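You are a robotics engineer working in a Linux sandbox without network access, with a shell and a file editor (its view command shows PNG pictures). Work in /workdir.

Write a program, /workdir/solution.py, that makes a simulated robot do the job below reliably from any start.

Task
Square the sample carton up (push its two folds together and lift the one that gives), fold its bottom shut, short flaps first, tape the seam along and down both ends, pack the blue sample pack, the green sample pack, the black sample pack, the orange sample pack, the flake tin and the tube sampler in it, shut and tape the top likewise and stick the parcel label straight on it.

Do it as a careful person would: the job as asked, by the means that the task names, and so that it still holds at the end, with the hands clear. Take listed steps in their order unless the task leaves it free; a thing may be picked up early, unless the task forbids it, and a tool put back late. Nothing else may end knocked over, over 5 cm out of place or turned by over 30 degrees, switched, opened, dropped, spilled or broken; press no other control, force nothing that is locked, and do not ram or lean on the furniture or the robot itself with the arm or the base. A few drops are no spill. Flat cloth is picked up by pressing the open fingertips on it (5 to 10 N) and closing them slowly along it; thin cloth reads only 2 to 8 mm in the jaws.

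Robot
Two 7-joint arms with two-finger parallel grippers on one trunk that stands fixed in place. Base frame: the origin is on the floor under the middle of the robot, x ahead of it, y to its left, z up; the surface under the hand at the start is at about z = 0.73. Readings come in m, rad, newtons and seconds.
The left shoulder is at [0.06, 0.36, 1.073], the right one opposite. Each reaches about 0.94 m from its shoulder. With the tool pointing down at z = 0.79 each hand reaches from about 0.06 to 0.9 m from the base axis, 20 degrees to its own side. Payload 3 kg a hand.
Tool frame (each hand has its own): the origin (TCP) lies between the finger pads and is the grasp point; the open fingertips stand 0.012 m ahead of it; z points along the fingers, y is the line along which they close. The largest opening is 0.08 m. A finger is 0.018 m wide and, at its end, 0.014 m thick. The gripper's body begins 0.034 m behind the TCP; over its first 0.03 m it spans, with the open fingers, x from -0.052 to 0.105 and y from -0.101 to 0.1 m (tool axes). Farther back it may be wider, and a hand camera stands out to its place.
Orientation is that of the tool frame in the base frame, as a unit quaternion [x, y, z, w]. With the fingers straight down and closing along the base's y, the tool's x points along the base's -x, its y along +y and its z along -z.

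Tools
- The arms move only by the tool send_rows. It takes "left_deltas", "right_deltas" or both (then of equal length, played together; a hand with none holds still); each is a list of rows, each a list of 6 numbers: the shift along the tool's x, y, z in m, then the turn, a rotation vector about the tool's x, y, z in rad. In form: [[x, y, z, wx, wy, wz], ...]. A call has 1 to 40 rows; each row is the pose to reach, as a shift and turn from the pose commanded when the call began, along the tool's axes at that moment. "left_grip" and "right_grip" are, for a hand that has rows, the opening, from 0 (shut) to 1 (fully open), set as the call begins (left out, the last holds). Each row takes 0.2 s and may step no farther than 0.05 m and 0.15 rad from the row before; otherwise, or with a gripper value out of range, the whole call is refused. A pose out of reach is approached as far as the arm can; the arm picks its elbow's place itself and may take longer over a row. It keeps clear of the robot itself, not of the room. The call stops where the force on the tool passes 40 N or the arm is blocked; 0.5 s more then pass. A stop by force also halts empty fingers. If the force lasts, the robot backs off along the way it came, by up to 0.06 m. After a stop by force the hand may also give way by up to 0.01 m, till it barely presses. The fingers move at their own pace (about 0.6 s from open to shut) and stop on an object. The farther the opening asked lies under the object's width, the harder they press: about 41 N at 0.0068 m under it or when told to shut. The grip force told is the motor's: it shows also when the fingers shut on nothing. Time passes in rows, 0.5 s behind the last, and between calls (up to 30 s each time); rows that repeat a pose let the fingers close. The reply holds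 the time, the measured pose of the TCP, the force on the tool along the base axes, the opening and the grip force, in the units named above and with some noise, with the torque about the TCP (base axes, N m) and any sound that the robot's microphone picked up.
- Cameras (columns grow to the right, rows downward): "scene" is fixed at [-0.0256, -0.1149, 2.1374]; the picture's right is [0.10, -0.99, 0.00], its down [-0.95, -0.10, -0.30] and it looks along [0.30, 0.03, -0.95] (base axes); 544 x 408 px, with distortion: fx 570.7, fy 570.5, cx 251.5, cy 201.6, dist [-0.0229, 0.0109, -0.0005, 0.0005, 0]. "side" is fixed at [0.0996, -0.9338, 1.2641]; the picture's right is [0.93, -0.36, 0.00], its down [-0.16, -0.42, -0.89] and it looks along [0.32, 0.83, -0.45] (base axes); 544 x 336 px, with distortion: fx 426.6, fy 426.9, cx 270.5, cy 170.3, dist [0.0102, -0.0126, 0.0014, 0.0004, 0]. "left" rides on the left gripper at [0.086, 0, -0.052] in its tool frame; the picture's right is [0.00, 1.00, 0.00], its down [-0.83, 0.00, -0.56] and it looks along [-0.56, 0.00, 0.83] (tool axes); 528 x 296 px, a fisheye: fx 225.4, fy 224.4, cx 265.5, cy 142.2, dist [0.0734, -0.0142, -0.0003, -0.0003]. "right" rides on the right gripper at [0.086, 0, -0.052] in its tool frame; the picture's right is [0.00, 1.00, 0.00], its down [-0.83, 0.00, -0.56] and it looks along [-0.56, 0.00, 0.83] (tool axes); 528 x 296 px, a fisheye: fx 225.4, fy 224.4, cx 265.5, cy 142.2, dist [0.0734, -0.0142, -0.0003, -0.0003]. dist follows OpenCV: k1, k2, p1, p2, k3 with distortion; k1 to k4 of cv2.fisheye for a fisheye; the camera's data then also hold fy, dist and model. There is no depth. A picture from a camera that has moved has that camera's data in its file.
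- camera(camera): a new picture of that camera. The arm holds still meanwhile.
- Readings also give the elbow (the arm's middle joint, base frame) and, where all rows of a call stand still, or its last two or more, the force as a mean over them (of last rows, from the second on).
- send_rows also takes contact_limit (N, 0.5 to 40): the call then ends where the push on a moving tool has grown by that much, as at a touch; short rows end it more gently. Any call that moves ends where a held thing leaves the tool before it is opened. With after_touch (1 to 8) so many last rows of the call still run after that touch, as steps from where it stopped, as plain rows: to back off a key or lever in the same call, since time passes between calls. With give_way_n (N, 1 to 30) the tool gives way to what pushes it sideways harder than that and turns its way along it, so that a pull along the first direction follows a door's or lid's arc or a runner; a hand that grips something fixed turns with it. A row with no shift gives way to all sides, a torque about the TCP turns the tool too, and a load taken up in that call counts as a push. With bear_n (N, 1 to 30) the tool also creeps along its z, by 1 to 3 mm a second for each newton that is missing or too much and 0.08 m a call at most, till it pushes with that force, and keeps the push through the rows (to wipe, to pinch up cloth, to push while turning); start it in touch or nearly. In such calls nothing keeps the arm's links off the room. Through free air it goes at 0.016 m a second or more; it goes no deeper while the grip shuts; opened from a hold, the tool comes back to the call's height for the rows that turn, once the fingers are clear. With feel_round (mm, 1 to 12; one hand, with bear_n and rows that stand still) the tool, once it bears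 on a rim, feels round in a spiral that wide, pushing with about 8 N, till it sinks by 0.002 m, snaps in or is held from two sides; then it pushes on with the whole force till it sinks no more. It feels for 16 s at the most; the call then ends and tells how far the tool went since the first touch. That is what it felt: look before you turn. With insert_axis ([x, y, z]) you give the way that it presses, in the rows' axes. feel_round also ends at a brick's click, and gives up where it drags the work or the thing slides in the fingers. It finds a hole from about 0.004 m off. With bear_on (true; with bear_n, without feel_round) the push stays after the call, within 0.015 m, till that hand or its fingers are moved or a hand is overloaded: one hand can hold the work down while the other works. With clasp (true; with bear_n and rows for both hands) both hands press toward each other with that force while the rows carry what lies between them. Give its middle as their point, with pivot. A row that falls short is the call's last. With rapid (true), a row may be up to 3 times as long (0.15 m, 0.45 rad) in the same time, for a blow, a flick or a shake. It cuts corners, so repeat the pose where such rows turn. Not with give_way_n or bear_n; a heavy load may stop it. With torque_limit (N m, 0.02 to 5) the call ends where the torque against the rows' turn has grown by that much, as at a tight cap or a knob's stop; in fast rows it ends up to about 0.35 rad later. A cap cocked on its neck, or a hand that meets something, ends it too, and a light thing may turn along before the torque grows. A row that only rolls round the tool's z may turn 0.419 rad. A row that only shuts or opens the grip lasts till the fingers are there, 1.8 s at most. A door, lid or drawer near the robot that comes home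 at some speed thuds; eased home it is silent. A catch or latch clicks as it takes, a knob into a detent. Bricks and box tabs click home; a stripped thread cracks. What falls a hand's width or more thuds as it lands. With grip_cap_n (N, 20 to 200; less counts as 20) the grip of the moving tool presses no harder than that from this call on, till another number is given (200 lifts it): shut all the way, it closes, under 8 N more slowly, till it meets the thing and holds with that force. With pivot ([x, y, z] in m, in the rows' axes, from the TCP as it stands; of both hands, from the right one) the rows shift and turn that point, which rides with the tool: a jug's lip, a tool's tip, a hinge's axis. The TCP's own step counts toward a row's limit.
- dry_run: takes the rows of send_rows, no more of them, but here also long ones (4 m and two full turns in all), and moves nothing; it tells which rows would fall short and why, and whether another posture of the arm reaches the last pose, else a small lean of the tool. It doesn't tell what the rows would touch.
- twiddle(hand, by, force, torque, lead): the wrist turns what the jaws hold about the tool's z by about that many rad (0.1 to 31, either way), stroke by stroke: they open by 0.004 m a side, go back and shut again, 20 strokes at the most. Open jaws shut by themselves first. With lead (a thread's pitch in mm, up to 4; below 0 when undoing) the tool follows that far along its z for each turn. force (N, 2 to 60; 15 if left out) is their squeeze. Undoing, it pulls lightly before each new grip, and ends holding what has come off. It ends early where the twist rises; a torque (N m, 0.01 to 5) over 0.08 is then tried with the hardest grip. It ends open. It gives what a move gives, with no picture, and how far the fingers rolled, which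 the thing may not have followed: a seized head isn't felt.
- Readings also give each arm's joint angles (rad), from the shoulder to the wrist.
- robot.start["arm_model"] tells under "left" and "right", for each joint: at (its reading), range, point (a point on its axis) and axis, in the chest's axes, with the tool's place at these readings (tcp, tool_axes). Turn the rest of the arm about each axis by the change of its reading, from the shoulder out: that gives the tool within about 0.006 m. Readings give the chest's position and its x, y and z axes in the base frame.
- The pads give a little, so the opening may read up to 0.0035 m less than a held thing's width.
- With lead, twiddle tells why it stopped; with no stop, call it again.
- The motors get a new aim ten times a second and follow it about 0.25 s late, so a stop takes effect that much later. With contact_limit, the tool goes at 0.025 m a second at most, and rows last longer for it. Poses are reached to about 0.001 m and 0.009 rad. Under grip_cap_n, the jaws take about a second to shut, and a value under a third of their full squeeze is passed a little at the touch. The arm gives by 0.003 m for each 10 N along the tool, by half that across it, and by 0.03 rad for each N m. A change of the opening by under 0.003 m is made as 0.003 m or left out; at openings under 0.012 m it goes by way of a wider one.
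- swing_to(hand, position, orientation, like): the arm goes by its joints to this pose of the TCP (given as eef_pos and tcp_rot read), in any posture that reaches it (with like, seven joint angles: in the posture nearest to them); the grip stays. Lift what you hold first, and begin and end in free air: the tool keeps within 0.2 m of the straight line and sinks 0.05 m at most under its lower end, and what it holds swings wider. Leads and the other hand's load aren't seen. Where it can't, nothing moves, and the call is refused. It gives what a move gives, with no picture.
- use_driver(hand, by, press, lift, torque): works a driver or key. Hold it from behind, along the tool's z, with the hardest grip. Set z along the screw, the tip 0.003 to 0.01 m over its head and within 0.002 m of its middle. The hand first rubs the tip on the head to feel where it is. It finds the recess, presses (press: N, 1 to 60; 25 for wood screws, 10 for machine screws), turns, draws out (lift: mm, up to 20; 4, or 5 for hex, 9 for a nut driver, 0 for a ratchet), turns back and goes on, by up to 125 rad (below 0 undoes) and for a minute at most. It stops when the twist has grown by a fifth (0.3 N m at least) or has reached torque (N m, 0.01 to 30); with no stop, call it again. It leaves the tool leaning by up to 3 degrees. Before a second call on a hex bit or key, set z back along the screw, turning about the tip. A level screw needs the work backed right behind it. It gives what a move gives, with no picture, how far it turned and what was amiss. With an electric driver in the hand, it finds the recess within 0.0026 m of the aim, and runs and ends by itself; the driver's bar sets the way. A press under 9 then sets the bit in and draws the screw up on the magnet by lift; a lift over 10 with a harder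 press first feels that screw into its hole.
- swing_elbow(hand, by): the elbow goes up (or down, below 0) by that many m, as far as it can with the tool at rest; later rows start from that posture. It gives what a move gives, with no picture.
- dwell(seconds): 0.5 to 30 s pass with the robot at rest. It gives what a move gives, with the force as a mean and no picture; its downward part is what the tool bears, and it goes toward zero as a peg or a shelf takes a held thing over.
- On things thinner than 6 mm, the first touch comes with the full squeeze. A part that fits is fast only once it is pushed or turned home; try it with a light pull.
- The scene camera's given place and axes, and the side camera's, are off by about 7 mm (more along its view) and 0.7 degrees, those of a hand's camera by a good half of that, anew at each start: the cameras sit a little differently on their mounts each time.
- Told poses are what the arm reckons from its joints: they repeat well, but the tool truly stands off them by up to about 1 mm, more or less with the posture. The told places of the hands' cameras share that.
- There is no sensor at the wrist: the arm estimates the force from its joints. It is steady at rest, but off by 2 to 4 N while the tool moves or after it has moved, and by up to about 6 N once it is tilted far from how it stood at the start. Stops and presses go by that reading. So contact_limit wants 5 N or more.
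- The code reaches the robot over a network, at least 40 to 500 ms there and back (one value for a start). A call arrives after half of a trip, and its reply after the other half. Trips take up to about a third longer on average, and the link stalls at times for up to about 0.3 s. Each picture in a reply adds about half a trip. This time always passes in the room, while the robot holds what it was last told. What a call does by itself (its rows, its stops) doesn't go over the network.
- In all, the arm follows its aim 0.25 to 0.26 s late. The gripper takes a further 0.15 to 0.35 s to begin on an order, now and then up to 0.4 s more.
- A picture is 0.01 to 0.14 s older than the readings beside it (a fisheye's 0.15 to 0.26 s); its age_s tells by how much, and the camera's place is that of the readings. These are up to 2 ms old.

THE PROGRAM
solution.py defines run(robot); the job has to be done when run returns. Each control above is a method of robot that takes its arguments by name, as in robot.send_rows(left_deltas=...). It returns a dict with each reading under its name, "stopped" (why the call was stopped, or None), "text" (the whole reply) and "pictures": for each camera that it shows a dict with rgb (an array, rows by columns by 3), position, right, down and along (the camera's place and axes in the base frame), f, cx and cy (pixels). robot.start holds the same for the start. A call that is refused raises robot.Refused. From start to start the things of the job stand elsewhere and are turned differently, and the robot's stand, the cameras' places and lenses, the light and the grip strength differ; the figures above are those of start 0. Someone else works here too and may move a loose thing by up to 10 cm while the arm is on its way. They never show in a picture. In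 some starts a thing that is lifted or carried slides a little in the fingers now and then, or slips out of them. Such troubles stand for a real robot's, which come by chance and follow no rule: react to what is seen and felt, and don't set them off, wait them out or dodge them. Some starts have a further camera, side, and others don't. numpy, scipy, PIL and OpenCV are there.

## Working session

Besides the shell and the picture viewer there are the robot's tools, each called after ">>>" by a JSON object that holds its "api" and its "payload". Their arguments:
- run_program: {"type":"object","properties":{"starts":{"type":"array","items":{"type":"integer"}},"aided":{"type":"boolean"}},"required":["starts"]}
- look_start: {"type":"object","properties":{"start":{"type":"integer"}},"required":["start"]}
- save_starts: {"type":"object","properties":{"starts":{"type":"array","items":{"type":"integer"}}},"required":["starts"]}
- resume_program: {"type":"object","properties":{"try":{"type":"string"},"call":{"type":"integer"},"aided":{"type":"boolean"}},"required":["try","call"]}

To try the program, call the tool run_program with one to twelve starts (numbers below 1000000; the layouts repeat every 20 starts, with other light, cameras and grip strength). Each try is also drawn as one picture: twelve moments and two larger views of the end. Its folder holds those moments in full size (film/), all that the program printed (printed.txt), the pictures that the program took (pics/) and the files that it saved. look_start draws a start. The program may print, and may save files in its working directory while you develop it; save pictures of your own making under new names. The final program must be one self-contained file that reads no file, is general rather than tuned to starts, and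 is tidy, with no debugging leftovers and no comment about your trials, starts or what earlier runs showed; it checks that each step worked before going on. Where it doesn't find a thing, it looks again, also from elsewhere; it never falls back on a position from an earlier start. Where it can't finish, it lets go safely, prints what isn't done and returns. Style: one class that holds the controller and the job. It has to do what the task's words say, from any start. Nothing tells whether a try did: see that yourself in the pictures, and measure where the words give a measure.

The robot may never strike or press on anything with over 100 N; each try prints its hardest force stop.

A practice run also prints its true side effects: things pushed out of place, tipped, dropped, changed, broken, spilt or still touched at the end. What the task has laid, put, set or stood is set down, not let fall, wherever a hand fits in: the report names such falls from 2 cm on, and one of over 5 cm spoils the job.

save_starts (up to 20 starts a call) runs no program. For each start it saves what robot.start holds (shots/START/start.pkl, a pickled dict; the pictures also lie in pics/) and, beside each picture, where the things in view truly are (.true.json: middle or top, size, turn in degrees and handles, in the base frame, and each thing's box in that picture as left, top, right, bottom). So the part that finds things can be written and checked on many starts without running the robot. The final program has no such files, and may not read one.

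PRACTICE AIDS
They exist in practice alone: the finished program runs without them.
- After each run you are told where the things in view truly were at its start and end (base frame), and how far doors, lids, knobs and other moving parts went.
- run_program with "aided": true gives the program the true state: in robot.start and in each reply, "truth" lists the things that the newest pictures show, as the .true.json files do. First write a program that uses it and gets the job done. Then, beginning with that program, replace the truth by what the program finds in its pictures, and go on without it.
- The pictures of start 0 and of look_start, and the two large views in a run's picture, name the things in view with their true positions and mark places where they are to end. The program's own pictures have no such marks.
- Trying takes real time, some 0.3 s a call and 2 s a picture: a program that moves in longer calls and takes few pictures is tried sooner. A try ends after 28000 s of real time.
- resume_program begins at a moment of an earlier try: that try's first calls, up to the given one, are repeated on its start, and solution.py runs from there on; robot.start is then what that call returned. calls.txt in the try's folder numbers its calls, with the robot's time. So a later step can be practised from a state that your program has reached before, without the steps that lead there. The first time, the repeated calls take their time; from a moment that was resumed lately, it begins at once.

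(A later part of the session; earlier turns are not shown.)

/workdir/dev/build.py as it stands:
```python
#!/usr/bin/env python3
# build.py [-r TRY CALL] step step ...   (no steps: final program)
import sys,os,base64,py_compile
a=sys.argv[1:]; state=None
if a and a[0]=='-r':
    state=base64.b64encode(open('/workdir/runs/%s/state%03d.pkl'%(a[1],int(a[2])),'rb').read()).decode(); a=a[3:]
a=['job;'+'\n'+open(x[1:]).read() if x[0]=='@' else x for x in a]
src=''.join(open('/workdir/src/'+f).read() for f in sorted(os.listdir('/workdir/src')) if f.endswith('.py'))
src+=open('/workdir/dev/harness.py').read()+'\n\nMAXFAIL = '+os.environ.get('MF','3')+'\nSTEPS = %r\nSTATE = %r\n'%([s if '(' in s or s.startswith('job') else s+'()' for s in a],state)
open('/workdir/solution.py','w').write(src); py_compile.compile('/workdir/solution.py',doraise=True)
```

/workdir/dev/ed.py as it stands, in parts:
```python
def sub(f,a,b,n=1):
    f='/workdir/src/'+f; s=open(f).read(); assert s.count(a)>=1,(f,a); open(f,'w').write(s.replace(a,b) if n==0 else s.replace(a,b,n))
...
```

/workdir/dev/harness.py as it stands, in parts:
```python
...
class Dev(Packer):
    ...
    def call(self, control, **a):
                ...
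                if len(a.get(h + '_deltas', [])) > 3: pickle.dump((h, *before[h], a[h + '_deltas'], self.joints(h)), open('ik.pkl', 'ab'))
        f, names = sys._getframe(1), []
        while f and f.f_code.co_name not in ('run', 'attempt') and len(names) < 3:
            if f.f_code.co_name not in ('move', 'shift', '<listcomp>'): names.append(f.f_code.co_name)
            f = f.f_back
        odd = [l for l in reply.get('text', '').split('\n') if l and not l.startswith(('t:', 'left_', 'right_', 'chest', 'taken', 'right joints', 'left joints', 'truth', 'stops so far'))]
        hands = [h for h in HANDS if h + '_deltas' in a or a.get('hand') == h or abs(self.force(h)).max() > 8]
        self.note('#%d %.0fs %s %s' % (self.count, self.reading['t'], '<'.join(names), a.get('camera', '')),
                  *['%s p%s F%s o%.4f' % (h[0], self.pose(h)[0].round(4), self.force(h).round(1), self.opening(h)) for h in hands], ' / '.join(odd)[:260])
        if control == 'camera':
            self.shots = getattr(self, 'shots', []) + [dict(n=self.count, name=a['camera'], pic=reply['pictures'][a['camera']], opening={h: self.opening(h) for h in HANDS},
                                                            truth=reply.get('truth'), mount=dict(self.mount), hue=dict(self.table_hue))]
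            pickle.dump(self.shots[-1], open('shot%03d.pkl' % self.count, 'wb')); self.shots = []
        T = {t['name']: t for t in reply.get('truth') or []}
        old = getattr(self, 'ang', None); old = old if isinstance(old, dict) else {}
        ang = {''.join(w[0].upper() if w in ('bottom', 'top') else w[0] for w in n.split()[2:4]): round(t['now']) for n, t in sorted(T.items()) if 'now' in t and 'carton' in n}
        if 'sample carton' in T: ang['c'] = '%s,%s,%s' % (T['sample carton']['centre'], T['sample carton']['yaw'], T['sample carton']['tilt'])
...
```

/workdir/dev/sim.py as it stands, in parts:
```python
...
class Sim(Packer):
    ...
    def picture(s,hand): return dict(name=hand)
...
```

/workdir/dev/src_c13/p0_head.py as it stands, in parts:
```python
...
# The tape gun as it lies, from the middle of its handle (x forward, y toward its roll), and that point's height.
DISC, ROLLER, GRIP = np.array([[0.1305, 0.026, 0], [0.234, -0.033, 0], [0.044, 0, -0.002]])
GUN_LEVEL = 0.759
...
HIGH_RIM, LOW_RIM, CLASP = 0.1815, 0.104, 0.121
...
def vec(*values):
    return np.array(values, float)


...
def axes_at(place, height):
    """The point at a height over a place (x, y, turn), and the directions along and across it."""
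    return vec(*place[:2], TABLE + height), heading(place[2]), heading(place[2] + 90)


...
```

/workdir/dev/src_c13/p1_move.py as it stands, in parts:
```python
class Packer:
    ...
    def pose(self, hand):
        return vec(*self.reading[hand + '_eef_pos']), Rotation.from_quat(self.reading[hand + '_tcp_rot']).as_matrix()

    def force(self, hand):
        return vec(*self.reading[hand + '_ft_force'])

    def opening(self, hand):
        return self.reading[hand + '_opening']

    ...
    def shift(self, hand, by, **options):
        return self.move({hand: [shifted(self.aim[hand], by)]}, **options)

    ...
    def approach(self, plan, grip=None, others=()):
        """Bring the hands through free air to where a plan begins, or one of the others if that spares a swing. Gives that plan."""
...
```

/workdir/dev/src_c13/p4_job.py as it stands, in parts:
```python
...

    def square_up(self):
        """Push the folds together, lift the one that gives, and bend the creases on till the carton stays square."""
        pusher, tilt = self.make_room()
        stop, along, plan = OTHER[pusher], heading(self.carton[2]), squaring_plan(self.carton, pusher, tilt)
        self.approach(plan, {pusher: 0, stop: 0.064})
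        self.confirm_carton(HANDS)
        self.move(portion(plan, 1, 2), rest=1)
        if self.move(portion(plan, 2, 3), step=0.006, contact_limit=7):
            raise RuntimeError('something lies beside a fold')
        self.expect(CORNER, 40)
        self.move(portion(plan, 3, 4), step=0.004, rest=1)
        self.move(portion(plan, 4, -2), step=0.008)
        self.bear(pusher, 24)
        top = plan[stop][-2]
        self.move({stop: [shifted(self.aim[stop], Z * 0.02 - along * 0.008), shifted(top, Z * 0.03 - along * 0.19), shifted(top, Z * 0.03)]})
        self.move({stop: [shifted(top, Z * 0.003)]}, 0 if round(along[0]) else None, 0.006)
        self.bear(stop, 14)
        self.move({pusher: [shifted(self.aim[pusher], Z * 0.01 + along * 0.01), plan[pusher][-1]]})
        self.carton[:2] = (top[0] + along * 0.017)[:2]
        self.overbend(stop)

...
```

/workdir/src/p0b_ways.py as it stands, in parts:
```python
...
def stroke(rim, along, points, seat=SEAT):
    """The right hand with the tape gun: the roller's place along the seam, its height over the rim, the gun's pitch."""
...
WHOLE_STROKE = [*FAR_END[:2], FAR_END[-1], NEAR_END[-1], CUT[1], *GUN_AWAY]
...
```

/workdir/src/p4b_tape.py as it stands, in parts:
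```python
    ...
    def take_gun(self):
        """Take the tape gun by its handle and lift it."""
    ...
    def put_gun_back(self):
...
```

```bash
cd /workdir; for r in runs/078_* runs/076_* ; do echo -n "$r: "; awk '/==== 1 /,/==== end 1 /' $r/log.txt | grep -B2 -A0 "bear<square_up" | grep "^#" | head -2 | sed -e 's/  */ /g' -e 's/o0.0640//' | cut -c1-200 | tr '\n' ' ' | sed -e 's/square_up//g' -e 's/#[0-9]* [0-9]*s//g'; echo; done
```

```text
runs/078_start0:   l p[0.4689 0.1175 0.7553] F[-0.6 8.1 -1.1]  r p[ 0.4676 -0.1769 0.8685] F[ -1.2 -10.8 -0.9] o0.0000   bear< r p[ 0.4689 -0.1767 0.8588] F[-0.9 -3.1 1.1] o0.0100 stopped in row 6 (right hand): the force on the tool passed its limit at 40 N (the readings are from after the stop); the co 
runs/078_start1:   l p[0.4458 0.1353 0.7557] F[ 1.3 8.2 -2.8]  r p[ 0.4313 -0.1592 0.869 ] F[-1.3 -8.4 1.1] o0.0000   bear< l p[0.4455 0.1359 0.7554] F[ 2.3 11.1 -2.3]  r p[ 0.4329 -0.1581 0.8612] F[-3.5 -9.6 24. ] o0.0000  
runs/078_start10:   l p[0.4908 0.2143 0.757 ] F[ 1.2 11.2 -2.2] o0.0641 r p[ 0.4485 -0.0758 0.8689] F[ -3. -13.4 -0.1] o0.0000   bear< l p[0.4905 0.2163 0.7566] F[ 1.8 13. -3.7] o0.0641 r p[ 0.4497 -0.0738 0.8586] F[ -6.7 -12. 24.1] o0.0000  
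runs/078_start11:   l p[0.482 0.2045 0.7572] F[ 3.7 10.8 -0.7] o0.0641 r p[ 0.3938 -0.077 0.869 ] F[ -1.9 -10.7 3.2] o0.0000   bear< l p[0.4827 0.2055 0.7579] F[ 4.7 15.6 -1.2] o0.0641 r p[ 0.3947 -0.0752 0.8584] F[ -6. -12.9 23.4] o0.0000  
runs/078_start12:   l p[0.5021 0.175 0.7566] F[ 1.4 10.6 -1.6]  r p[ 0.4398 -0.1119 0.8688] F[ -2.1 -10.8 0. ] o0.0000   bear< l p[0.5023 0.176 0.757 ] F[ 2.6 14.4 -1.2]  r p[ 0.4408 -0.1104 0.8583] F[ -5.2 -13.3 23.2] o0.0000  
runs/078_start13:   l p[0.4955 0.2342 0.7564] F[0.9 9.9 0.1]  r p[ 0.4776 -0.0582 0.8687] F[-2.5 -9.3 1.8] o0.0000   bear< l p[0.4952 0.2356 0.7565] F[ 1.1 15. -0.6]  r p[ 0.4782 -0.0557 0.8585] F[ -6.4 -11.7 22.5] o0.0000  
runs/078_start15:   l p[0.5236 0.228 0.7571] F[ 0.1 11.2 2.5]  r p[ 0.4817 -0.0624 0.8705] F[-3.2 -7.2 3.9] o0.0000   bear< l p[0.5237 0.2289 0.7566] F[ 0.3 13.3 1. ]  r p[ 0.4822 -0.0612 0.8611] F[-7.9 -9.3 23.5] o0.0000  
runs/078_start17:   l p[0.5501 0.1783 0.7564] F[0.3 6.1 0.3] o0.0641 r p[ 0.6254 -0.1066 0.8708] F[ 1.6 -8.8 2.9] o0.0000   bear< r p[ 0.6263 -0.1051 0.8608] F[ -1. -10. 24.5] o0.0000  
runs/078_start18:   l p[0.5796 0.2298 0.7575] F[-1.6 9.2 0.9] o0.0639 r p[ 0.5791 -0.065 0.8685] F[ -1.2 -10.3 3.2] o0.0000   bear< l p[0.5792 0.2309 0.757 ] F[-0.5 11.6 -1.6] o0.0639 r p[ 0.5807 -0.0633 0.861 ] F[ -4.8 -12.6 23.6] o0.0000  
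runs/078_start3:   l p[0.523 0.1586 0.7565] F[-0.5 10.5 -0.9]  r p[ 0.4762 -0.1311 0.8691] F[-0.9 -9.1 2.9] o0.0000   bear< l p[0.5232 0.16 0.7562] F[ 0.2 12.9 -1.9]  r p[ 0.4776 -0.1293 0.8608] F[ -5.8 -10.2 22.6] o0.0000  
runs/078_start4:   l p[0.6179 0.0409 0.7585] F[8.6 4.8 1.3]  r p[ 0.3791 -0.1294 0.8686] F[-7.1 -6.6 3.2] o0.0000   bear< l p[0.619 0.0428 0.7581] F[11.9 6.7 -1.3]  r p[ 0.3809 -0.1283 0.8591] F[-7.8 -7.4 24.5] o0.0000  
runs/078_start9:   l p[0.6295 0.1727 0.7572] F[0.1 7.9 0.3] o0.0639 r p[ 0.6257 -0.1219 0.8714] F[ 1.6 -7.9 4.7] o0.0000   bear< l p[0.629 0.1743 0.7568] F[ 1.5 9.1 -1.7] o0.0639 r p[ 0.6266 -0.1202 0.8608] F[-2.7 -9. 22.5] o0.0000  
runs/076_start1:   l p[0.448 0.1314 0.7437] F[ 2. 7.2 -1.7]  r p[ 0.4283 -0.1597 0.8686] F[-0.8 -7.9 2.3] o0.0000   bear< l p[0.4485 0.1333 0.7445] F[ 3.2 16.1 -1.7]  r p[ 0.4303 -0.1586 0.852 ] F[ -0.4 -12.3 14.1] o0.0000  
runs/076_start10:   l p[0.5373 0.2126 0.7437] F[ 0. 8.1 -2.1] o0.0641 r p[ 0.5654 -0.0774 0.8702] F[ -1.6 -10.1 1. ] o0.0000   bear< l p[0.5369 0.2138 0.7439] F[-0.5 10.8 -2.2] o0.0641 r p[ 0.5668 -0.0765 0.8564] F[-1.6 -9.1 22.8] o0.0000  
runs/076_start11:   l p[0.4106 0.2232 0.7456] F[-0.9 11.1 -1.1] o0.0641 r p[ 0.4461 -0.0661 0.8707] F[ 2. -10.6 3.1] o0.0000   bear< l p[0.4115 0.2242 0.7479] F[-1. 17.3 -2. ] o0.0641 r p[ 0.4485 -0.0658 0.8489] F[ 3.6 -13.9 22.8] o0.0000  
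runs/076_start14:   l p[0.4204 0.1698 0.7442] F[ 1.2 10.5 -0.8]  r p[ 0.4259 -0.1215 0.8693] F[ 0.9 -11.9 1.4] o0.0000   bear< l p[0.4212 0.1712 0.7454] F[ 0.4 14.1 -1.1]  r p[ 0.4276 -0.1206 0.8559] F[ -3. -12.4 25.5] o0.0000  
runs/076_start16:   l p[0.5119 0.1687 0.7435] F[-0.2 8.1 -0.5] o0.0641 r p[ 0.5461 -0.1216 0.869 ] F[ 1.2 -7.3 2.5] o0.0000   bear< l p[0.5115 0.1694 0.7439] F[ 0. 10.2 -0.8] o0.0641 r p[ 0.5464 -0.1211 0.8579] F[ -4.3 -10.6 23.7] o0.0000  
runs/076_start17: 
runs/076_start19:   l p[0.5161 0.2397 0.7437] F[-1.5 8.2 -1.4] o0.0638 r p[ 0.5331 -0.0515 0.8694] F[-0.5 -5.8 1.2] o0.0000   bear< l p[0.5157 0.2406 0.7433] F[-1.2 10.1 -2.2] o0.0638 r p[ 0.5337 -0.0507 0.8578] F[-4.3 -8.9 24. ] o0.0000  
runs/076_start2:   l p[0.3548 0.1246 0.7444] F[-1.5 8.6 -1.4] o0.0641 r p[ 0.3535 -0.1672 0.8688] F[-0.4 -9.6 2.3] o0.0000   bear< l p[0.3553 0.1252 0.7456] F[-0.3 12.2 -0.9] o0.0641 r p[ 0.3544 -0.166 0.8563] F[ -3. -11.2 23.3] o0.0000  
runs/076_start4:   l p[0.5904 0.024 0.7446] F[ 6.2 2.2 -1.4]  r p[ 0.3179 -0.0807 0.869 ] F[-8.5 -3.5 1.7] o0.0000   bear< l p[0.592 0.0255 0.7456] F[ 9.6 3.9 -1.6]  r p[ 0.3198 -0.0791 0.8567] F[-8.7 -5.1 22.2] o0.0000  
runs/076_start5:   l p[0.375 0.0763 0.7441] F[-2.6 8. -2.4] o0.0639 r p[ 0.4319 -0.2096 0.8684] F[ 1.9 -10.5 3.1] o0.0000   bear< l p[0.3751 0.0773 0.7448] F[-3.2 11.7 -2.2] o0.0639 r p[ 0.4332 -0.2083 0.857 ] F[ -0.1 -12.1 26.9] o0.0000  
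runs/076_start7:   l p[0.4742 0.2196 0.7437] F[ 2.3 8.5 -0.7] o0.0641 r p[ 0.4325 -0.0698 0.8689] F[ 0.5 -10.2 1.5] o0.0000   bear< l p[0.4745 0.2206 0.7449] F[ 1.8 12.1 0.2] o0.0641 r p[ 0.4339 -0.0687 0.856 ] F[ -3.8 -12.9 22.6] o0.0000  
runs/076_start8:   l p[0.3665 0.1205 0.7427] F[-3.2 7.1 -0.1]  r p[ 0.4276 -0.1648 0.8693] F[ 3.5 -8.4 0.2] o0.0000   bear< l p[0.3661 0.121 0.743 ] F[-3.8 9. 0.7]  r p[ 0.4277 -0.1649 0.8584] F[ -1.9 -11.4 23.6] o0.0000  
```

```bash
cd /workdir; awk '/==== 1 /,/==== end 1 /' runs/078_start0/log.txt | cut -c1-260 | sed -n 61,85p; echo; awk '/==== 1 /,/==== end 1 /' runs/078_start17/log.txt | cut -c1-260 | sed -n 61,85p
```

```text
#44 81s square_up  l p[0.4695 0.1173 0.7674] F[ 0.7 -2.5  1.1] o0.0640 r p[ 0.4672 -0.2991  0.7723] F[-0.3 -0.7 -0.4] o0.0000 
#45 84s square_up  l p[0.469 0.118 0.743] F[-0.3 -2.4  0.2] o0.0640 r p[ 0.4685 -0.299   0.7471] F[-1.   0.  -0.9] o0.0000 
#46 86s square_up  l p[0.4698 0.1178 0.7431] F[-2.  26.2  7. ] o0.0638 r p[ 0.4686 -0.2893  0.7471] F[ -1.  -30.1   3.7] o0.0000 
      T c=[0.467,-0.007,0.732],-91.0,0 in=[0.422,-0.006,0.813]
#47 94s square_up  l p[0.4689 0.1175 0.7553] F[-0.6  8.1 -1.1] o0.0640 r p[ 0.4676 -0.1769  0.8685] F[ -1.2 -10.8  -0.9] o0.0000 
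      T lw=94 rw=94 c=[0.466,-0.058,0.732],-90.0,0 in=[0.421,-0.057,0.814]
#48 96s bear<square_up  r p[ 0.4689 -0.1767  0.8588] F[-0.9 -3.1  1.1] o0.0100 stopped in row 6 (right hand): the force on the tool passed its limit at 40 N (the readings are from after the stop); the commanded pose is now the measured one
      T lw=93 rw=93 c=[0.466,-0.053,0.732],-91.0,0 in=[0.421,-0.053,0.813]
TROUBLE squaring the carton up stopped in row 6 (right hand): the force on the tool passed its limit at 40 N (the readings are from after the stop); the commanded pose is now the measured one
#49 98s back_off<back_off  l p[0.4692 0.1188 0.8341] F[-0.8  0.5  0.2] o0.0790 r p[ 0.4684 -0.176   0.9379] F[-1.7 -3.4 -1.1] o0.0250 
      T lw=95 rw=95 c=[0.467,-0.058,0.811],-91.0,0 in=[0.422,-0.057,0.892]
#50 100s glide<rise<park  l p[0.4689 0.1152 1.0808] F[-0.3 -1.2  2. ] o0.0790 
      T rw=37 c=[0.382,0.043,0.75],-92.0,9 in=[0.337,0.031,0.831]
#51 104s glide<park<back_off  l p[0.4196 0.5003 1.1005] F[-0.2 -2.5  2. ] o0.0790 
#52 105s glide<rise<park  r p[ 0.4691 -0.1745  1.0792] F[-1.1 -0.2 -1.2] o0.0250 
#53 108s glide<park<back_off  r p[ 0.4198 -0.4999  1.0992] F[-1.9  1.1 -0.5] o0.0250 
rank (120,) [ 1.      1.      1.     -1.4969]
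#54 112s glide<approach<begin  l p[0.4038 0.0365 1.0444] F[-2.  -1.7  1. ] o0.0790 r p[ 0.4031 -0.1823  1.0477] F[-1.   0.   0.6] o0.0794 
      T lw=37
#55 112s picture<look<see_carton left 
#56 112s picture<look<see_carton right 
carton [  0.4702  -0.023  -86.9668  40.8275] 0.025 [  0.3848   0.0634 -90.6493  37.747 ] 0.313
carton [  0.4393  -0.0084 -94.7278   2.0012] 0.135 [  0.433    0.0678 -90.6971   2.0013] 0.197
carton [  0.4423  -0.0242 -92.0834  -2.0427] 0.177 [  0.4313   0.0668 -91.3465   4.543 ] 0.192
carton [  0.4632  -0.0137 -83.7322  48.5553] 0.079 [  0.3687   0.0434 -87.8511  28.5585] 0.3

#42 75s square_up  l p[0.5544 0.1654 0.7563] F[ 1.4  0.9 -0.7] o0.0641 r p[ 0.6374 -0.1192  0.8787] F[ 0.8 -2.3  0. ] o0.0086 stopped in row 24 (right hand): the force on the tool passed its limit at 40 N (the readings are from after the stop); the commanded p
      T lw=90 rw=90 c=[0.602,0.001,0.736],-75.0,2 in=[0.558,-0.008,0.817]
TROUBLE squaring the carton up stopped in row 24 (right hand): the force on the tool passed its limit at 40 N (the readings are from after the stop); the commanded pose is now the measured one
#43 77s back_off<back_off  l p[0.5547 0.1649 0.8358] F[ 1.8 -1.9  0. ] o0.0790 r p[ 0.6362 -0.1172  0.9595] F[ 0.2 -0.5 -1.4] o0.0241 
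      T fT=1 lT=1 lw=32 c=[0.584,0.055,0.732],-75.0,0 in=[0.541,0.044,0.813]
#44 79s glide<rise<park  l p[0.5546 0.163  1.08  ] F[ 0.8 -2.9  0. ] o0.0790 
      T rw=32
#45 82s glide<park<back_off  l p[0.4211 0.4992 1.1   ] F[-0.6 -0.7 -0.9] o0.0790 
#46 84s glide<rise<park  r p[ 0.6356 -0.1174  1.0811] F[ 0.2 -1.2  0.1] o0.0241 
#47 87s glide<park<back_off  r p[ 0.4196 -0.5002  1.1001] F[1.2 1.1 1.3] o0.0241 
rank (120,) [ 1.      1.      1.     -1.4969]
#48 91s glide<approach<begin  l p[0.5427 0.0934 1.0466] F[ 0.  -3.2  0.3] o0.0790 r p[ 0.5421 -0.1267  1.0471] F[ 0.  -1.2  0.2] o0.0799 
#49 91s picture<look<see_carton left 
#50 91s picture<look<see_carton right 
carton [  0.5825   0.0536 -75.1469  32.1046] 0.833
carton [  0.5825   0.0536 -75.1472  32.0967] 0.833
NOT WORKED squaring the carton up
rank (array([  0.5825,   0.0536, -75.1469,  32.1046]), 'right', 12) [ 0.531   0.531  -2.5694 -3.0296]
#51 95s glide<approach<square_up  l p[0.5492 0.1763 0.8633] F[ 0.5 -1.5  0.2] o0.0641 r p[ 0.6517 -0.2022  0.9458] F[-0.9 -0.3  0.4] o0.0000 
#52 95s picture<confirm_carton<square_up left 
#53 95s picture<confirm_carton<square_up right 
carton [  0.5826   0.0537 -75.1006  31.4711] 0.903
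#54 97s square_up  l p[0.5497 0.1786 0.7676] F[ 0.6 -2.5 -1.9] o0.0641 r p[ 0.6523 -0.2033  0.8524] F[-0.5 -1.3  0.6] o0.0000 
#55 98s square_up  l p[0.5494 0.1787 0.7428] F[ 1.2 -3.3  0.6] o0.0641 r p[ 0.6519 -0.203   0.8273] F[ 0.2 -1.2  0.7] o0.0000 
#56 100s square_up  l p[0.5495 0.1778 0.7427] F[0.3 0.4 1.5] o0.0641 r p[ 0.6494 -0.1918  0.8279] F[ 1.2 -4.7  2.4] o0.0000 
```

```bash
cd /workdir; cat dev/ed.py; python3 - <<'E'
exec(open('/workdir/dev/ed.py').read())
sub('p0_head','[0.044, 0, -0.002]','[0.06, 0, -0.002]')
s=open('/workdir/dev/harness.py').read()
s=s.replace("""*['%s p%s F%s o%.4f' % (h[0], self.pose(h)[0].round(4), self.force(h).round(1), self.opening(h)) for h in hands]""","""*['%s p%s F%s o%.4f' % (h[0], self.pose(h)[0].round(4), self.force(h).round(1), self.opening(h)) + (' g%.0f M%s' % (self.reading[h + '_grip_force'], (vec(*self.reading[h + '_moment']) @ self.pose(h)[1]).round(2)) if self.held.get(h) == 'gun' else '') for h in hands]""")
open('/workdir/dev/harness.py','w').write(s)
E
cat > /tmp/gun.py <<'E'
job.off_gun = lambda p: 1
job.take_gun()
job.picture('right')
job.shift('right', Z * 0.001)
job.call('dwell', seconds=3)
job.picture('right')
place = vec(job.places['board'][0], job.places['gun'][1] + 0.25, 20)
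rim, along, _ = axes_at(place, HIGH_RIM)
job.approach({'right': stroke(rim, along, WHOLE_STROKE)})
job.picture('right')
job.put_gun_back()
job.picture('right')
del job.off_gun
E
MF=1 python3 dev/build.py 0 @/tmp/gun.py "job.split=2" 1
```

```text
def sub(f,a,b,n=1):
    f='/workdir/src/'+f; s=open(f).read(); assert s.count(a)>=1,(f,a); open(f,'w').write(s.replace(a,b) if n==0 else s.replace(a,b,n))
def cut(f,a,b,new):
    f='/workdir/src/'+f; s=open(f).read(); i=s.index(a); j=s.index(b,i+1) if b else len(s); open(f,'w').write(s[:i]+new+s[j:])
Traceback (most recent call last):
  File "<stdin>", line 2, in <module>
  File "<string>", line 2, in sub
FileNotFoundError: [Errno 2] No such file or directory: '/workdir/src/p0_head'
```

```bash
cd /workdir; sed -i "s#f='/workdir/src/'+f;#f='/workdir/src/'+f+('' if f.endswith('.py') else '.py');#" dev/ed.py; python3 - <<'E'
exec(open('/workdir/dev/ed.py').read())
sub('p0_head','[0.044, 0, -0.002]','[0.06, 0, -0.002]')
s=open('/workdir/dev/harness.py').read()
a="""*['%s p%s F%s o%.4f' % (h[0], self.pose(h)[0].round(4), self.force(h).round(1), self.opening(h)) for h in hands]"""
assert a in s
s=s.replace(a,"""*['%s p%s F%s o%.4f' % (h[0], self.pose(h)[0].round(4), self.force(h).round(1), self.opening(h)) + (' g%.0f M%s' % (self.reading[h + '_grip_force'], (vec(*self.reading[h + '_moment']) @ self.pose(h)[1]).round(2)) if self.held.get(h) == 'gun' else '') for h in hands]""")
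open('/workdir/dev/harness.py','w').write(s)
E
sed -i 's/^job.off_gun = lambda p: 1/job.off_gun = abs.__call__ and (lambda p: 1)/' /tmp/gun.py; sed -i 's/abs.__call__ and //' /tmp/gun.py
MF=1 python3 dev/build.py 0 @/tmp/gun.py "job.split=2" 1; grep -n "GRIP" src/*.py | cut -c1-150
```

```text
src/p0_head.py:27:DISC, ROLLER, GRIP = np.array([[0.1305, 0.026, 0], [0.234, -0.033, 0], [0.06, 0, -0.002]])
src/p0_head.py:29:SEAT = (GRIP, np.diag([-1.0, 1, -1]))
```

>>> {"api": "run_program", "payload": {"starts": [0,1,11,13,15,17,20,33,35,37,48,62], "aided": true}}

```text
start 0: the program crashed; ended at 31 s after 17 calls; force stops 1, the hardest at 119 N; side effects: none; picture: runs/079_start0/film.png
truly, at the start (base frame, m): sample carton middle [0.381, 0.001, 0.732], turned -91.0 degrees; sample pack middle [0.251, 0.193, 0.752], turned -1.0 degrees; sample carton inside top [0.336, 0.002, 0.813], turned -91.0 degrees; sample pack middle [0.339, 0.192, 0.752], turned -1.0 degrees; sample pack middle [0.427, 0.191, 0.752], turned -1.0 degrees; sample pack middle [0.515, 0.19, 0.752], turned -1.0 degrees; flake tin middle [0.304, 0.314, 0.753], turned -91.0 degrees; tube sampler middle [0.454, 0.313, 0.757], turned -91.0 degrees; parcel label middle [0.423, -0.515, 0.805], turned -90.0 degrees; sample carton back top flap middle [0.47, -0.16, 0.741], turned to 0.0 degrees (shut 90.0, open 0.0); sample carton front top flap middle [0.472, 0.0, 0.732], turned to 0.0 degrees (shut 90.0, open 0.0); sample carton left top flap middle [0.469, 0.035, 0.738], turned to 0.0 degrees (shut 90.0, open 0.0); sample carton back wall middle [0.378, -0.159, 0.741], turned to 178.0 degrees (shut 90.0, open 0.0); carton leaflet middle [0.714, -0.033, 0.863], turned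 -82.0 degrees; sample carton left wall middle [0.382, 0.036, 0.738], turned to 2.0 degrees (shut 90.0, open 0.0); sample carton right wall middle [0.378, -0.194, 0.735], turned to 2.0 degrees (shut 90.0, open 0.0)
truly, at the end (base frame, m): sample pack middle [0.251, 0.193, 0.752], turned -1.0 degrees; sample carton inside top [0.333, 0.009, 0.813], turned -89.0 degrees; sample pack middle [0.339, 0.192, 0.752], turned -1.0 degrees; sample pack middle [0.427, 0.191, 0.752], turned -1.0 degrees; sample pack middle [0.515, 0.19, 0.752], turned -1.0 degrees; flake tin middle [0.304, 0.314, 0.753], turned -91.0 degrees; tube sampler middle [0.454, 0.313, 0.757], turned -91.0 degrees; parcel label middle [0.423, -0.515, 0.805], turned -90.0 degrees; red tape gun middle [0.381, -0.339, 0.759], turned 8.0 degrees; label feeder middle [0.449, -0.515, 0.767], turned -90.0 degrees; sample carton right wall middle [0.38, -0.186, 0.735], turned to 2.0 degrees (shut 90.0, open 0.0); sample carton right bottom flap middle [0.292, -0.186, 0.735], turned to -0.0 degrees (shut 90.0, open 0.0); sample carton back wall middle [0.379, -0.15, 0.741], turned to 178.0 degrees (shut 90.0, open 0.0); sample carton back bottom flap middle [0.288, -0.151, 0.741], turned to 0.0 degrees (shut 90.0, open 0.0); sample carton back top flap middle [0.471, -0.149, 0.741], turned to 0.0 degrees (shut 90.0, open 0.0); filter flannel middle [0.675, -0.453, 0.75], its own corners [[0.663, -0.458, 0.731], [0.598, -0.54, 0.74], [0.628, -0.541, 0.771], [0.797, -0.391, 0.731]], 26% lying open
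truly, parts that move: sample carton back top flap turns from 90 (shut) to 0 (open) degrees: 0 at the start, 0 to 0 on the way, 0 at the end; sample carton front top flap turns from 90 (shut) to 0 (open) degrees: 0 at the start, 0 to 0 on the way, 0 at the end; sample carton left top flap turns from 90 (shut) to 0 (open) degrees: 0 at the start, 0 to 0 on the way, 0 at the end; sample carton back wall turns from 90 (shut) to 0 (open) degrees: 178 at the start, 178 to 178 on the way, 178 at the end; sample carton left wall turns from 90 (shut) to 0 (open) degrees: 2 at the start, 2 to 2 on the way, 2 at the end; sample carton right wall turns from 90 (shut) to 0 (open) degrees: 2 at the start, 2 to 2 on the way, 2 at the end; sample carton left bottom flap turns from 90 (shut) to 0 (open) degrees: 0 at the start, 0 to 0 on the way, 0 at the end; sample carton right bottom flap turns from 90 (shut) to 0 (open) degrees: -0 at the start, -0 to -0 on the way, -0 at the end
CRASH RuntimeError('stopped in row 9 (right hand): the force on the tool passed its limit at 119 N (the readings are from after the stop); the commanded pose is now the measured one') [('<module>', 3), ('take_gun', 1451), ('close_on_gun', 1427), ('move', 1816), ('move', 729)]
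Traceback (most recent call last):
  File "solution.py", line 1897, in run
    save()
    ~~~~^^
  File "solution.py", line 1881, in save
    pickle.dump(state, open('state%03d.pkl' % job.count, 'wb'))
    ~~~~~~~~~~~^^^^^^^^^^^^^^^^^^^^^^^^^^^^^^^^^^^^^^^^^^^^^^^^
_pickle.PicklingError: Can't pickle <function <lambda> at 0x7fc3e094d760>: import of module '<run_path>' failed

start 1: the program ran to its end; ended at 167 s after 99 calls; force stops 1, the hardest at 40 N; side effects: none; picture: runs/079_start1/film.png
truly, at the start (base frame, m): sample carton middle [0.449, 0.003, 0.732], turned -93.0 degrees; sample pack middle [0.306, 0.204, 0.752], turned 0.0 degrees; sample carton inside top [0.405, 0.005, 0.813], turned -93.0 degrees; sample pack middle [0.394, 0.203, 0.752], turned 0.0 degrees; sample pack middle [0.482, 0.203, 0.752], turned 0.0 degrees; sample pack middle [0.57, 0.203, 0.752], turned 0.0 degrees; flake tin middle [0.358, 0.326, 0.753], turned -90.0 degrees; tube sampler middle [0.508, 0.325, 0.757], turned -90.0 degrees; parcel label middle [0.39, -0.509, 0.805], turned -98.0 degrees; muslin middle [0.613, 0.49, 0.752], its own corners [[0.62, 0.526, 0.731], [0.713, 0.522, 0.75], [0.549, 0.49, 0.772], [0.479, 0.506, 0.735]], 20% lying open; sample carton back wall middle [0.441, -0.157, 0.741], turned to 178.0 degrees (shut 90.0, open 0.0); sample carton back top flap middle [0.532, -0.162, 0.741], turned to 0.0 degrees (shut 90.0, open 0.0); sample carton left wall middle [0.451, 0.038, 0.738], turned to 2.0 degrees (shut 90.0, open 0.0); sample carton front top flap middle [0.54, -0.002, 0.732], turned to 0.0 degrees (shut 90.0, open 0.0); sample carton left top flap middle [0.538, 0.033, 0.738], turned to 0.0 degrees (shut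 90.0, open 0.0); sample carton back bottom flap middle [0.35, -0.153, 0.741], turned to 0.0 degrees (shut 90.0, open 0.0)
truly, at the end (base frame, m): sample carton middle [0.399, 0.003, 0.732], turned -88.0 degrees; sample pack middle [0.306, 0.204, 0.752], turned 0.0 degrees; sample carton inside top [0.355, 0.002, 0.814], turned -88.0 degrees; sample pack middle [0.394, 0.203, 0.752], turned 0.0 degrees; sample pack middle [0.482, 0.203, 0.752], turned 0.0 degrees; sample pack middle [0.57, 0.203, 0.752], turned 0.0 degrees; flake tin middle [0.358, 0.326, 0.753], turned -90.0 degrees; tube sampler middle [0.508, 0.325, 0.757], turned -90.0 degrees; parcel label middle [0.39, -0.509, 0.805], turned -98.0 degrees; red tape gun middle [0.421, -0.351, 0.759], turned 24.0 degrees; sample carton right wall middle [0.405, -0.192, 0.735], turned to 2.0 degrees (shut 90.0, open 0.0); sample carton left wall middle [0.398, 0.038, 0.738], turned to 2.0 degrees (shut 90.0, open 0.0); sample carton back wall middle [0.404, -0.157, 0.741], turned to 178.0 degrees (shut 90.0, open 0.0); sample board middle [0.438, 0.255, 0.735], turned -90.0 degrees; sample carton right bottom flap middle [0.317, -0.194, 0.735], turned to -0.1 degrees (shut 90.0, open 0.0); sample carton left top flap middle [0.486, 0.041, 0.738], turned to 0.3 degrees (shut 90.0, open 0.0)
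truly, parts that move: sample carton back wall turns from 90 (shut) to 0 (open) degrees: 178 at the start, 178 to 178 on the way, 178 at the end; sample carton back top flap turns from 90 (shut) to 0 (open) degrees: 0 at the start, 0 to 0.6 on the way, 0.5 at the end; sample carton left wall turns from 90 (shut) to 0 (open) degrees: 2 at the start, 2 to 2 on the way, 2 at the end; sample carton front top flap turns from 90 (shut) to 0 (open) degrees: 0 at the start, 0 to 0.1 on the way, 0 at the end; sample carton left top flap turns from 90 (shut) to 0 (open) degrees: 0 at the start, 0 to 0.3 on the way, 0.3 at the end; sample carton back bottom flap turns from 90 (shut) to 0 (open) degrees: 0 at the start, 0 to 0.5 on the way, 0.5 at the end; sample carton left bottom flap turns from 90 (shut) to 0 (open) degrees: 0 at the start, 0 to 0.3 on the way, 0.3 at the end; sample carton right wall turns from 90 (shut) to 0 (open) degrees: 2 at the start, 2 to 2 on the way, 2 at the end
Trouble in squaring the carton up: the carton has been moved
Trouble in squaring the carton up: stopped in row 4 (right hand): the force on the tool passed its limit at 40 N (the readings are from after the stop); the commanded pose is now the measured one
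CRASH SystemExit('too many troubles') [('attempt', 1805), ('attempt', 1773), ('back_off', 1809)]
FAILED 1 squaring the carton up call 99

start 11: the program ran to its end; ended at 240 s after 130 calls; force stops 0; side effects: none; picture: runs/079_start11/film.png
truly, at the start (base frame, m): sample carton middle [0.441, 0.098, 0.732], turned -83.0 degrees; sample pack middle [0.302, 0.298, 0.752], turned 4.0 degrees; sample carton inside top [0.397, 0.092, 0.813], turned -83.0 degrees; sample pack middle [0.39, 0.305, 0.752], turned 4.0 degrees; sample pack middle [0.478, 0.311, 0.752], turned 4.0 degrees; sample pack middle [0.566, 0.317, 0.752], turned 4.0 degrees; flake tin middle [0.346, 0.424, 0.753], turned -86.0 degrees; tube sampler middle [0.495, 0.434, 0.757], turned -86.0 degrees; parcel label middle [0.446, -0.411, 0.805], turned -96.0 degrees; sample board middle [0.43, 0.36, 0.735], turned -86.0 degrees; sample carton back wall middle [0.461, -0.061, 0.741], turned to 178.0 degrees (shut 90.0, open 0.0); sample carton back top flap middle [0.552, -0.049, 0.741], turned to 0.0 degrees (shut 90.0, open 0.0); sample carton left wall middle [0.437, 0.133, 0.738], turned to 2.0 degrees (shut 90.0, open 0.0); sample carton front top flap middle [0.532, 0.109, 0.732], turned to 0.0 degrees (shut 90.0, open 0.0); sample carton left top flap middle [0.524, 0.144, 0.738], turned to 0.0 degrees (shut 90.0, open 0.0); sample carton back bottom flap middle [0.371, -0.072, 0.741], turned to 0.0 degrees (shut 90.0, open 0.0)
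truly, at the end (base frame, m): sample carton middle [0.443, 0.027, 0.732], turned -125.0 degrees; sample pack middle [0.303, 0.299, 0.752], turned 4.0 degrees; sample carton inside top [0.407, 0.052, 0.813], turned -125.0 degrees; sample pack middle [0.39, 0.305, 0.752], turned 4.0 degrees; sample pack middle [0.478, 0.311, 0.752], turned 4.0 degrees; sample pack middle [0.566, 0.317, 0.752], turned 4.0 degrees; flake tin middle [0.346, 0.424, 0.753], turned -86.0 degrees; tube sampler middle [0.496, 0.435, 0.757], turned -86.0 degrees; parcel label middle [0.446, -0.411, 0.805], turned -96.0 degrees; sample carton back bottom flap middle [0.374, 0.087, 0.895], turned to 0.4 degrees (shut 90.0, open 0.0); sample carton back wall middle [0.449, 0.035, 0.895], turned to 86.5 degrees (shut 90.0, open 0.0); sample carton back top flap middle [0.524, -0.017, 0.895], turned to 0.4 degrees (shut 90.0, open 0.0); sample carton right wall middle [0.38, -0.065, 0.814], turned to 93.5 degrees (shut 90.0, open 0.0); sample carton right top flap middle [0.452, -0.115, 0.813], turned to -0.1 degrees (shut 90.0, open 0.0); sample carton right bottom flap middle [0.308, -0.016, 0.813], turned to 0.0 degrees (shut 90.0, open 0.0); sample carton left bottom flap middle [0.441, 0.177, 0.813], turned to -0.1 degrees (shut 90.0, open 0.0)
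truly, parts that move: sample carton back wall turns from 90 (shut) to 0 (open) degrees: 178 at the start, 45 to 178 on the way, 86.5 at the end; sample carton back top flap turns from 90 (shut) to 0 (open) degrees: 0 at the start, 0 to 0.5 on the way, 0.4 at the end; sample carton left wall turns from 90 (shut) to 0 (open) degrees: 2 at the start, 2 to 135.1 on the way, 93.5 at the end; sample carton front top flap turns from 90 (shut) to 0 (open) degrees: 0 at the start, 0 to 0.1 on the way, 0 at the end; sample carton left top flap turns from 90 (shut) to 0 (open) degrees: 0 at the start, 0 to 0.3 on the way, 0.3 at the end; sample carton back bottom flap turns from 90 (shut) to 0 (open) degrees: 0 at the start, 0 to 0.5 on the way, 0.4 at the end; sample carton left bottom flap turns from 90 (shut) to 0 (open) degrees: 0 at the start, -0.1 to 0.1 on the way, -0.1 at the end; sample carton right wall turns from 90 (shut) to 0 (open) degrees: 2 at the start, 2 to 135.1 on the way, 93.5 at the end
done: call 130 t=238

start 13: the program ran to its end; ended at 155 s after 97 calls; force stops 0; side effects: none; picture: runs/079_start13/film.png
truly, at the start (base frame, m): sample carton middle [0.479, 0.118, 0.732], turned -85.0 degrees; sample pack middle [0.366, 0.325, 0.752], turned -2.0 degrees; sample carton inside top [0.435, 0.114, 0.813], turned -85.0 degrees; sample pack middle [0.454, 0.322, 0.752], turned -2.0 degrees; sample pack middle [0.542, 0.318, 0.752], turned -2.0 degrees; sample pack middle [0.63, 0.315, 0.752], turned -2.0 degrees; flake tin middle [0.423, 0.445, 0.753], turned -92.0 degrees; tube sampler middle [0.573, 0.439, 0.757], turned -92.0 degrees; parcel label middle [0.5, -0.42, 0.805], turned -90.0 degrees; carton leaflet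 middle [0.803, 0.048, 0.863], turned -92.0 degrees; sample carton back top flap middle [0.585, -0.033, 0.741], turned to 0.0 degrees (shut 90.0, open 0.0); sample carton back wall middle [0.494, -0.041, 0.741], turned to 178.0 degrees (shut 90.0, open 0.0); sample board middle [0.5, 0.372, 0.735], turned -92.0 degrees; sample carton front top flap middle [0.57, 0.126, 0.732], turned to 0.0 degrees (shut 90.0, open 0.0); sample carton left top flap middle [0.563, 0.161, 0.738], turned to 0.0 degrees (shut 90.0, open 0.0); sample carton back bottom flap middle [0.403, -0.049, 0.741], turned to 0.0 degrees (shut 90.0, open 0.0)
truly, at the end (base frame, m): sample carton middle [0.479, 0.057, 0.732], turned -94.0 degrees; sample pack middle [0.366, 0.325, 0.752], turned -2.0 degrees; sample carton inside top [0.434, 0.06, 0.813], turned -94.0 degrees; sample pack middle [0.454, 0.322, 0.752], turned -2.0 degrees; sample pack middle [0.542, 0.318, 0.752], turned -2.0 degrees; sample pack middle [0.63, 0.315, 0.752], turned -2.0 degrees; flake tin middle [0.423, 0.445, 0.753], turned -92.0 degrees; tube sampler middle [0.573, 0.439, 0.757], turned -92.0 degrees; parcel label middle [0.5, -0.42, 0.805], turned -90.0 degrees; sample carton back bottom flap middle [0.388, 0.073, 0.895], turned to 0.0 degrees (shut 90.0, open 0.0); sample carton back wall middle [0.479, 0.067, 0.895], turned to 86.7 degrees (shut 90.0, open 0.0); sample carton right bottom flap middle [0.384, -0.048, 0.813], turned to -0.0 degrees (shut 90.0, open 0.0); sample carton back top flap middle [0.57, 0.06, 0.895], turned to 0.0 degrees (shut 90.0, open 0.0); sample carton right wall middle [0.471, -0.055, 0.814], turned to 93.3 degrees (shut 90.0, open 0.0); sample carton left bottom flap middle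 [0.4, 0.185, 0.813], turned to 0.0 degrees (shut 90.0, open 0.0); sample carton left wall middle [0.487, 0.179, 0.813], turned to 93.3 degrees (shut 90.0, open 0.0)
truly, parts that move: sample carton back top flap turns from 90 (shut) to 0 (open) degrees: 0 at the start, 0 to 0 on the way, 0 at the end; sample carton back wall turns from 90 (shut) to 0 (open) degrees: 178 at the start, 45 to 178 on the way, 86.7 at the end; sample carton front top flap turns from 90 (shut) to 0 (open) degrees: 0 at the start, 0 to 0 on the way, 0 at the end; sample carton left top flap turns from 90 (shut) to 0 (open) degrees: 0 at the start, 0 to 0 on the way, 0 at the end; sample carton back bottom flap turns from 90 (shut) to 0 (open) degrees: 0 at the start, 0 to 0 on the way, 0 at the end; sample carton left wall turns from 90 (shut) to 0 (open) degrees: 2 at the start, 2 to 135 on the way, 93.3 at the end; sample carton left bottom flap turns from 90 (shut) to 0 (open) degrees: 0 at the start, 0 to 0 on the way, 0 at the end; sample carton right bottom flap turns from 90 (shut) to 0 (open) degrees: -0 at the start, -0 to -0 on the way, -0 at the end
done: call 97 t=154

start 15: the program ran to its end; ended at 175 s after 103 calls; force stops 0; side effects: none; picture: runs/079_start15/film.png
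truly, at the start (base frame, m): sample carton middle [0.494, 0.11, 0.732], turned -89.0 degrees; sample pack middle [0.361, 0.308, 0.752], turned -2.0 degrees; sample carton inside top [0.449, 0.109, 0.813], turned -89.0 degrees; sample pack middle [0.449, 0.305, 0.752], turned -2.0 degrees; sample pack middle [0.537, 0.303, 0.752], turned -2.0 degrees; sample pack middle [0.625, 0.3, 0.752], turned -2.0 degrees; flake tin middle [0.417, 0.428, 0.753], turned -92.0 degrees; tube sampler middle [0.567, 0.424, 0.757], turned -92.0 degrees; parcel label middle [0.498, -0.411, 0.805], turned -91.0 degrees; sample carton back wall middle [0.495, -0.05, 0.741], turned to 178.0 degrees (shut 90.0, open 0.0); sample carton back top flap middle [0.587, -0.049, 0.741], turned to 0.0 degrees (shut 90.0, open 0.0); sample carton back bottom flap middle [0.404, -0.051, 0.741], turned to 0.0 degrees (shut 90.0, open 0.0); sample board middle [0.495, 0.356, 0.735], turned -92.0 degrees; sample carton front top flap middle [0.585, 0.111, 0.732], turned to 0.0 degrees (shut 90.0, open 0.0); sample carton left wall middle [0.493, 0.145, 0.738], turned to 2.0 degrees (shut 90.0, open 0.0); red tape gun middle [0.504, -0.238, 0.759], turned -4.0 degrees
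truly, at the end (base frame, m): sample pack middle [0.361, 0.308, 0.752], turned -2.0 degrees; sample carton inside top [0.429, 0.054, 0.813], turned -114.0 degrees; sample pack middle [0.449, 0.305, 0.752], turned -2.0 degrees; sample pack middle [0.537, 0.303, 0.752], turned -2.0 degrees; sample pack middle [0.625, 0.3, 0.752], turned -2.0 degrees; flake tin middle [0.417, 0.428, 0.753], turned -92.0 degrees; tube sampler middle [0.567, 0.424, 0.757], turned -92.0 degrees; parcel label middle [0.498, -0.411, 0.805], turned -91.0 degrees; sample carton back bottom flap middle [0.391, 0.082, 0.895], turned to 0.0 degrees (shut 90.0, open 0.0); sample carton back wall middle [0.474, 0.044, 0.895], turned to 86.6 degrees (shut 90.0, open 0.0); sample carton back top flap middle [0.557, 0.006, 0.895], turned to 0.0 degrees (shut 90.0, open 0.0); sample carton right wall middle [0.423, -0.067, 0.814], turned to 93.4 degrees (shut 90.0, open 0.0); sample carton right bottom flap middle [0.344, -0.031, 0.813], turned to 0.0 degrees (shut 90.0, open 0.0); sample carton left bottom flap middle [0.441, 0.182, 0.813], turned to 0.0 degrees (shut 90.0, open 0.0); sample carton right top flap middle [0.503, -0.103, 0.813], turned to 0.0 degrees (shut 90.0, open 0.0); sample carton left wall middle [0.52, 0.146, 0.813], turned to 93.4 degrees (shut 90.0, open 0.0)
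truly, parts that move: sample carton back wall turns from 90 (shut) to 0 (open) degrees: 178 at the start, 45 to 178 on the way, 86.6 at the end; sample carton back top flap turns from 90 (shut) to 0 (open) degrees: 0 at the start, 0 to 0 on the way, 0 at the end; sample carton back bottom flap turns from 90 (shut) to 0 (open) degrees: 0 at the start, 0 to 0 on the way, 0 at the end; sample carton front top flap turns from 90 (shut) to 0 (open) degrees: 0 at the start, 0 to 0.1 on the way, 0.1 at the end; sample carton left wall turns from 90 (shut) to 0 (open) degrees: 2 at the start, 2 to 135 on the way, 93.4 at the end; sample carton left bottom flap turns from 90 (shut) to 0 (open) degrees: 0 at the start, 0 to 0 on the way, 0 at the end; sample carton left top flap turns from 90 (shut) to 0 (open) degrees: 0 at the start, 0 to 0 on the way, 0 at the end; sample carton front bottom flap turns from 90 (shut) to 0 (open) degrees: 0 at the start, 0 to 0.1 on the way, 0.1 at the end
done: call 103 t=174

start 17: the program crashed; ended at 49 s after 31 calls; force stops 0; side effects: wj gun is still touched; picture: runs/079_start17/film.png
truly, at the start (base frame, m): sample carton middle [0.611, 0.047, 0.732], turned -71.0 degrees; sample pack middle [0.509, 0.255, 0.752], turned 2.0 degrees; sample carton inside top [0.569, 0.032, 0.813], turned -71.0 degrees; sample pack middle [0.597, 0.258, 0.752], turned 2.0 degrees; sample pack middle [0.684, 0.262, 0.752], turned 2.0 degrees; sample pack middle [0.772, 0.266, 0.752], turned 2.0 degrees; flake tin middle [0.556, 0.379, 0.753], turned -88.0 degrees; tube sampler middle [0.705, 0.385, 0.757], turned -88.0 degrees; parcel label middle [0.68, -0.464, 0.805], turned -91.0 degrees; sample carton back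 bottom flap middle [0.577, -0.134, 0.741], turned to 0.0 degrees (shut 90.0, open 0.0); sample carton back wall middle [0.663, -0.105, 0.741], turned to 178.0 degrees (shut 90.0, open 0.0); sample board middle [0.638, 0.312, 0.735], turned -88.0 degrees; sample carton front bottom flap middle [0.525, 0.017, 0.732], turned to 0.0 degrees (shut 90.0, open 0.0); sample carton back top flap middle [0.749, -0.075, 0.741], turned to 0.0 degrees (shut 90.0, open 0.0); sample carton left bottom flap middle [0.517, 0.051, 0.738], turned to 0.0 degrees (shut 90.0, open 0.0); red tape gun middle [0.698, -0.286, 0.759], turned 0.0 degrees
truly, at the end (base frame, m): sample carton middle [0.611, 0.047, 0.732], turned -71.0 degrees; sample pack middle [0.509, 0.255, 0.752], turned 2.0 degrees; sample carton inside top [0.569, 0.032, 0.813], turned -71.0 degrees; sample pack middle [0.597, 0.258, 0.752], turned 2.0 degrees; sample pack middle [0.684, 0.262, 0.752], turned 2.0 degrees; sample pack middle [0.772, 0.266, 0.752], turned 2.0 degrees; flake tin middle [0.556, 0.379, 0.753], turned -88.0 degrees; tube sampler middle [0.705, 0.385, 0.757], turned -88.0 degrees; parcel label middle [0.68, -0.464, 0.805], turned -91.0 degrees; red tape gun middle [0.779, 0.048, 1.154], turned 22.0 degrees; carton leaflet middle [0.951, 0.154, 0.863], turned -94.0 degrees
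truly, parts that move: sample carton back bottom flap turns from 90 (shut) to 0 (open) degrees: 0 at the start, 0 to 0 on the way, 0 at the end; sample carton back wall turns from 90 (shut) to 0 (open) degrees: 178 at the start, 178 to 178 on the way, 178 at the end; sample carton front bottom flap turns from 90 (shut) to 0 (open) degrees: 0 at the start, 0 to 0 on the way, 0 at the end; sample carton back top flap turns from 90 (shut) to 0 (open) degrees: 0 at the start, 0 to 0 on the way, 0 at the end; sample carton left bottom flap turns from 90 (shut) to 0 (open) degrees: 0 at the start, 0 to 0 on the way, 0 at the end; sample carton left wall turns from 90 (shut) to 0 (open) degrees: 2 at the start, 2 to 2 on the way, 2 at the end; sample carton left top flap turns from 90 (shut) to 0 (open) degrees: 0 at the start, 0 to 0 on the way, 0 at the end; sample carton front top flap turns from 90 (shut) to 0 (open) degrees: 0 at the start, 0 to 0 on the way, 0 at the end
CRASH RuntimeError('a pose was out of reach') [('<module>', 10), ('approach', 829), ('swing', 777), ('move', 1816), ('move', 729)]
Traceback (most recent call last):
  File "solution.py", line 1897, in run
    save()
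    ~~~~^^
  File "solution.py", line 1881, in save
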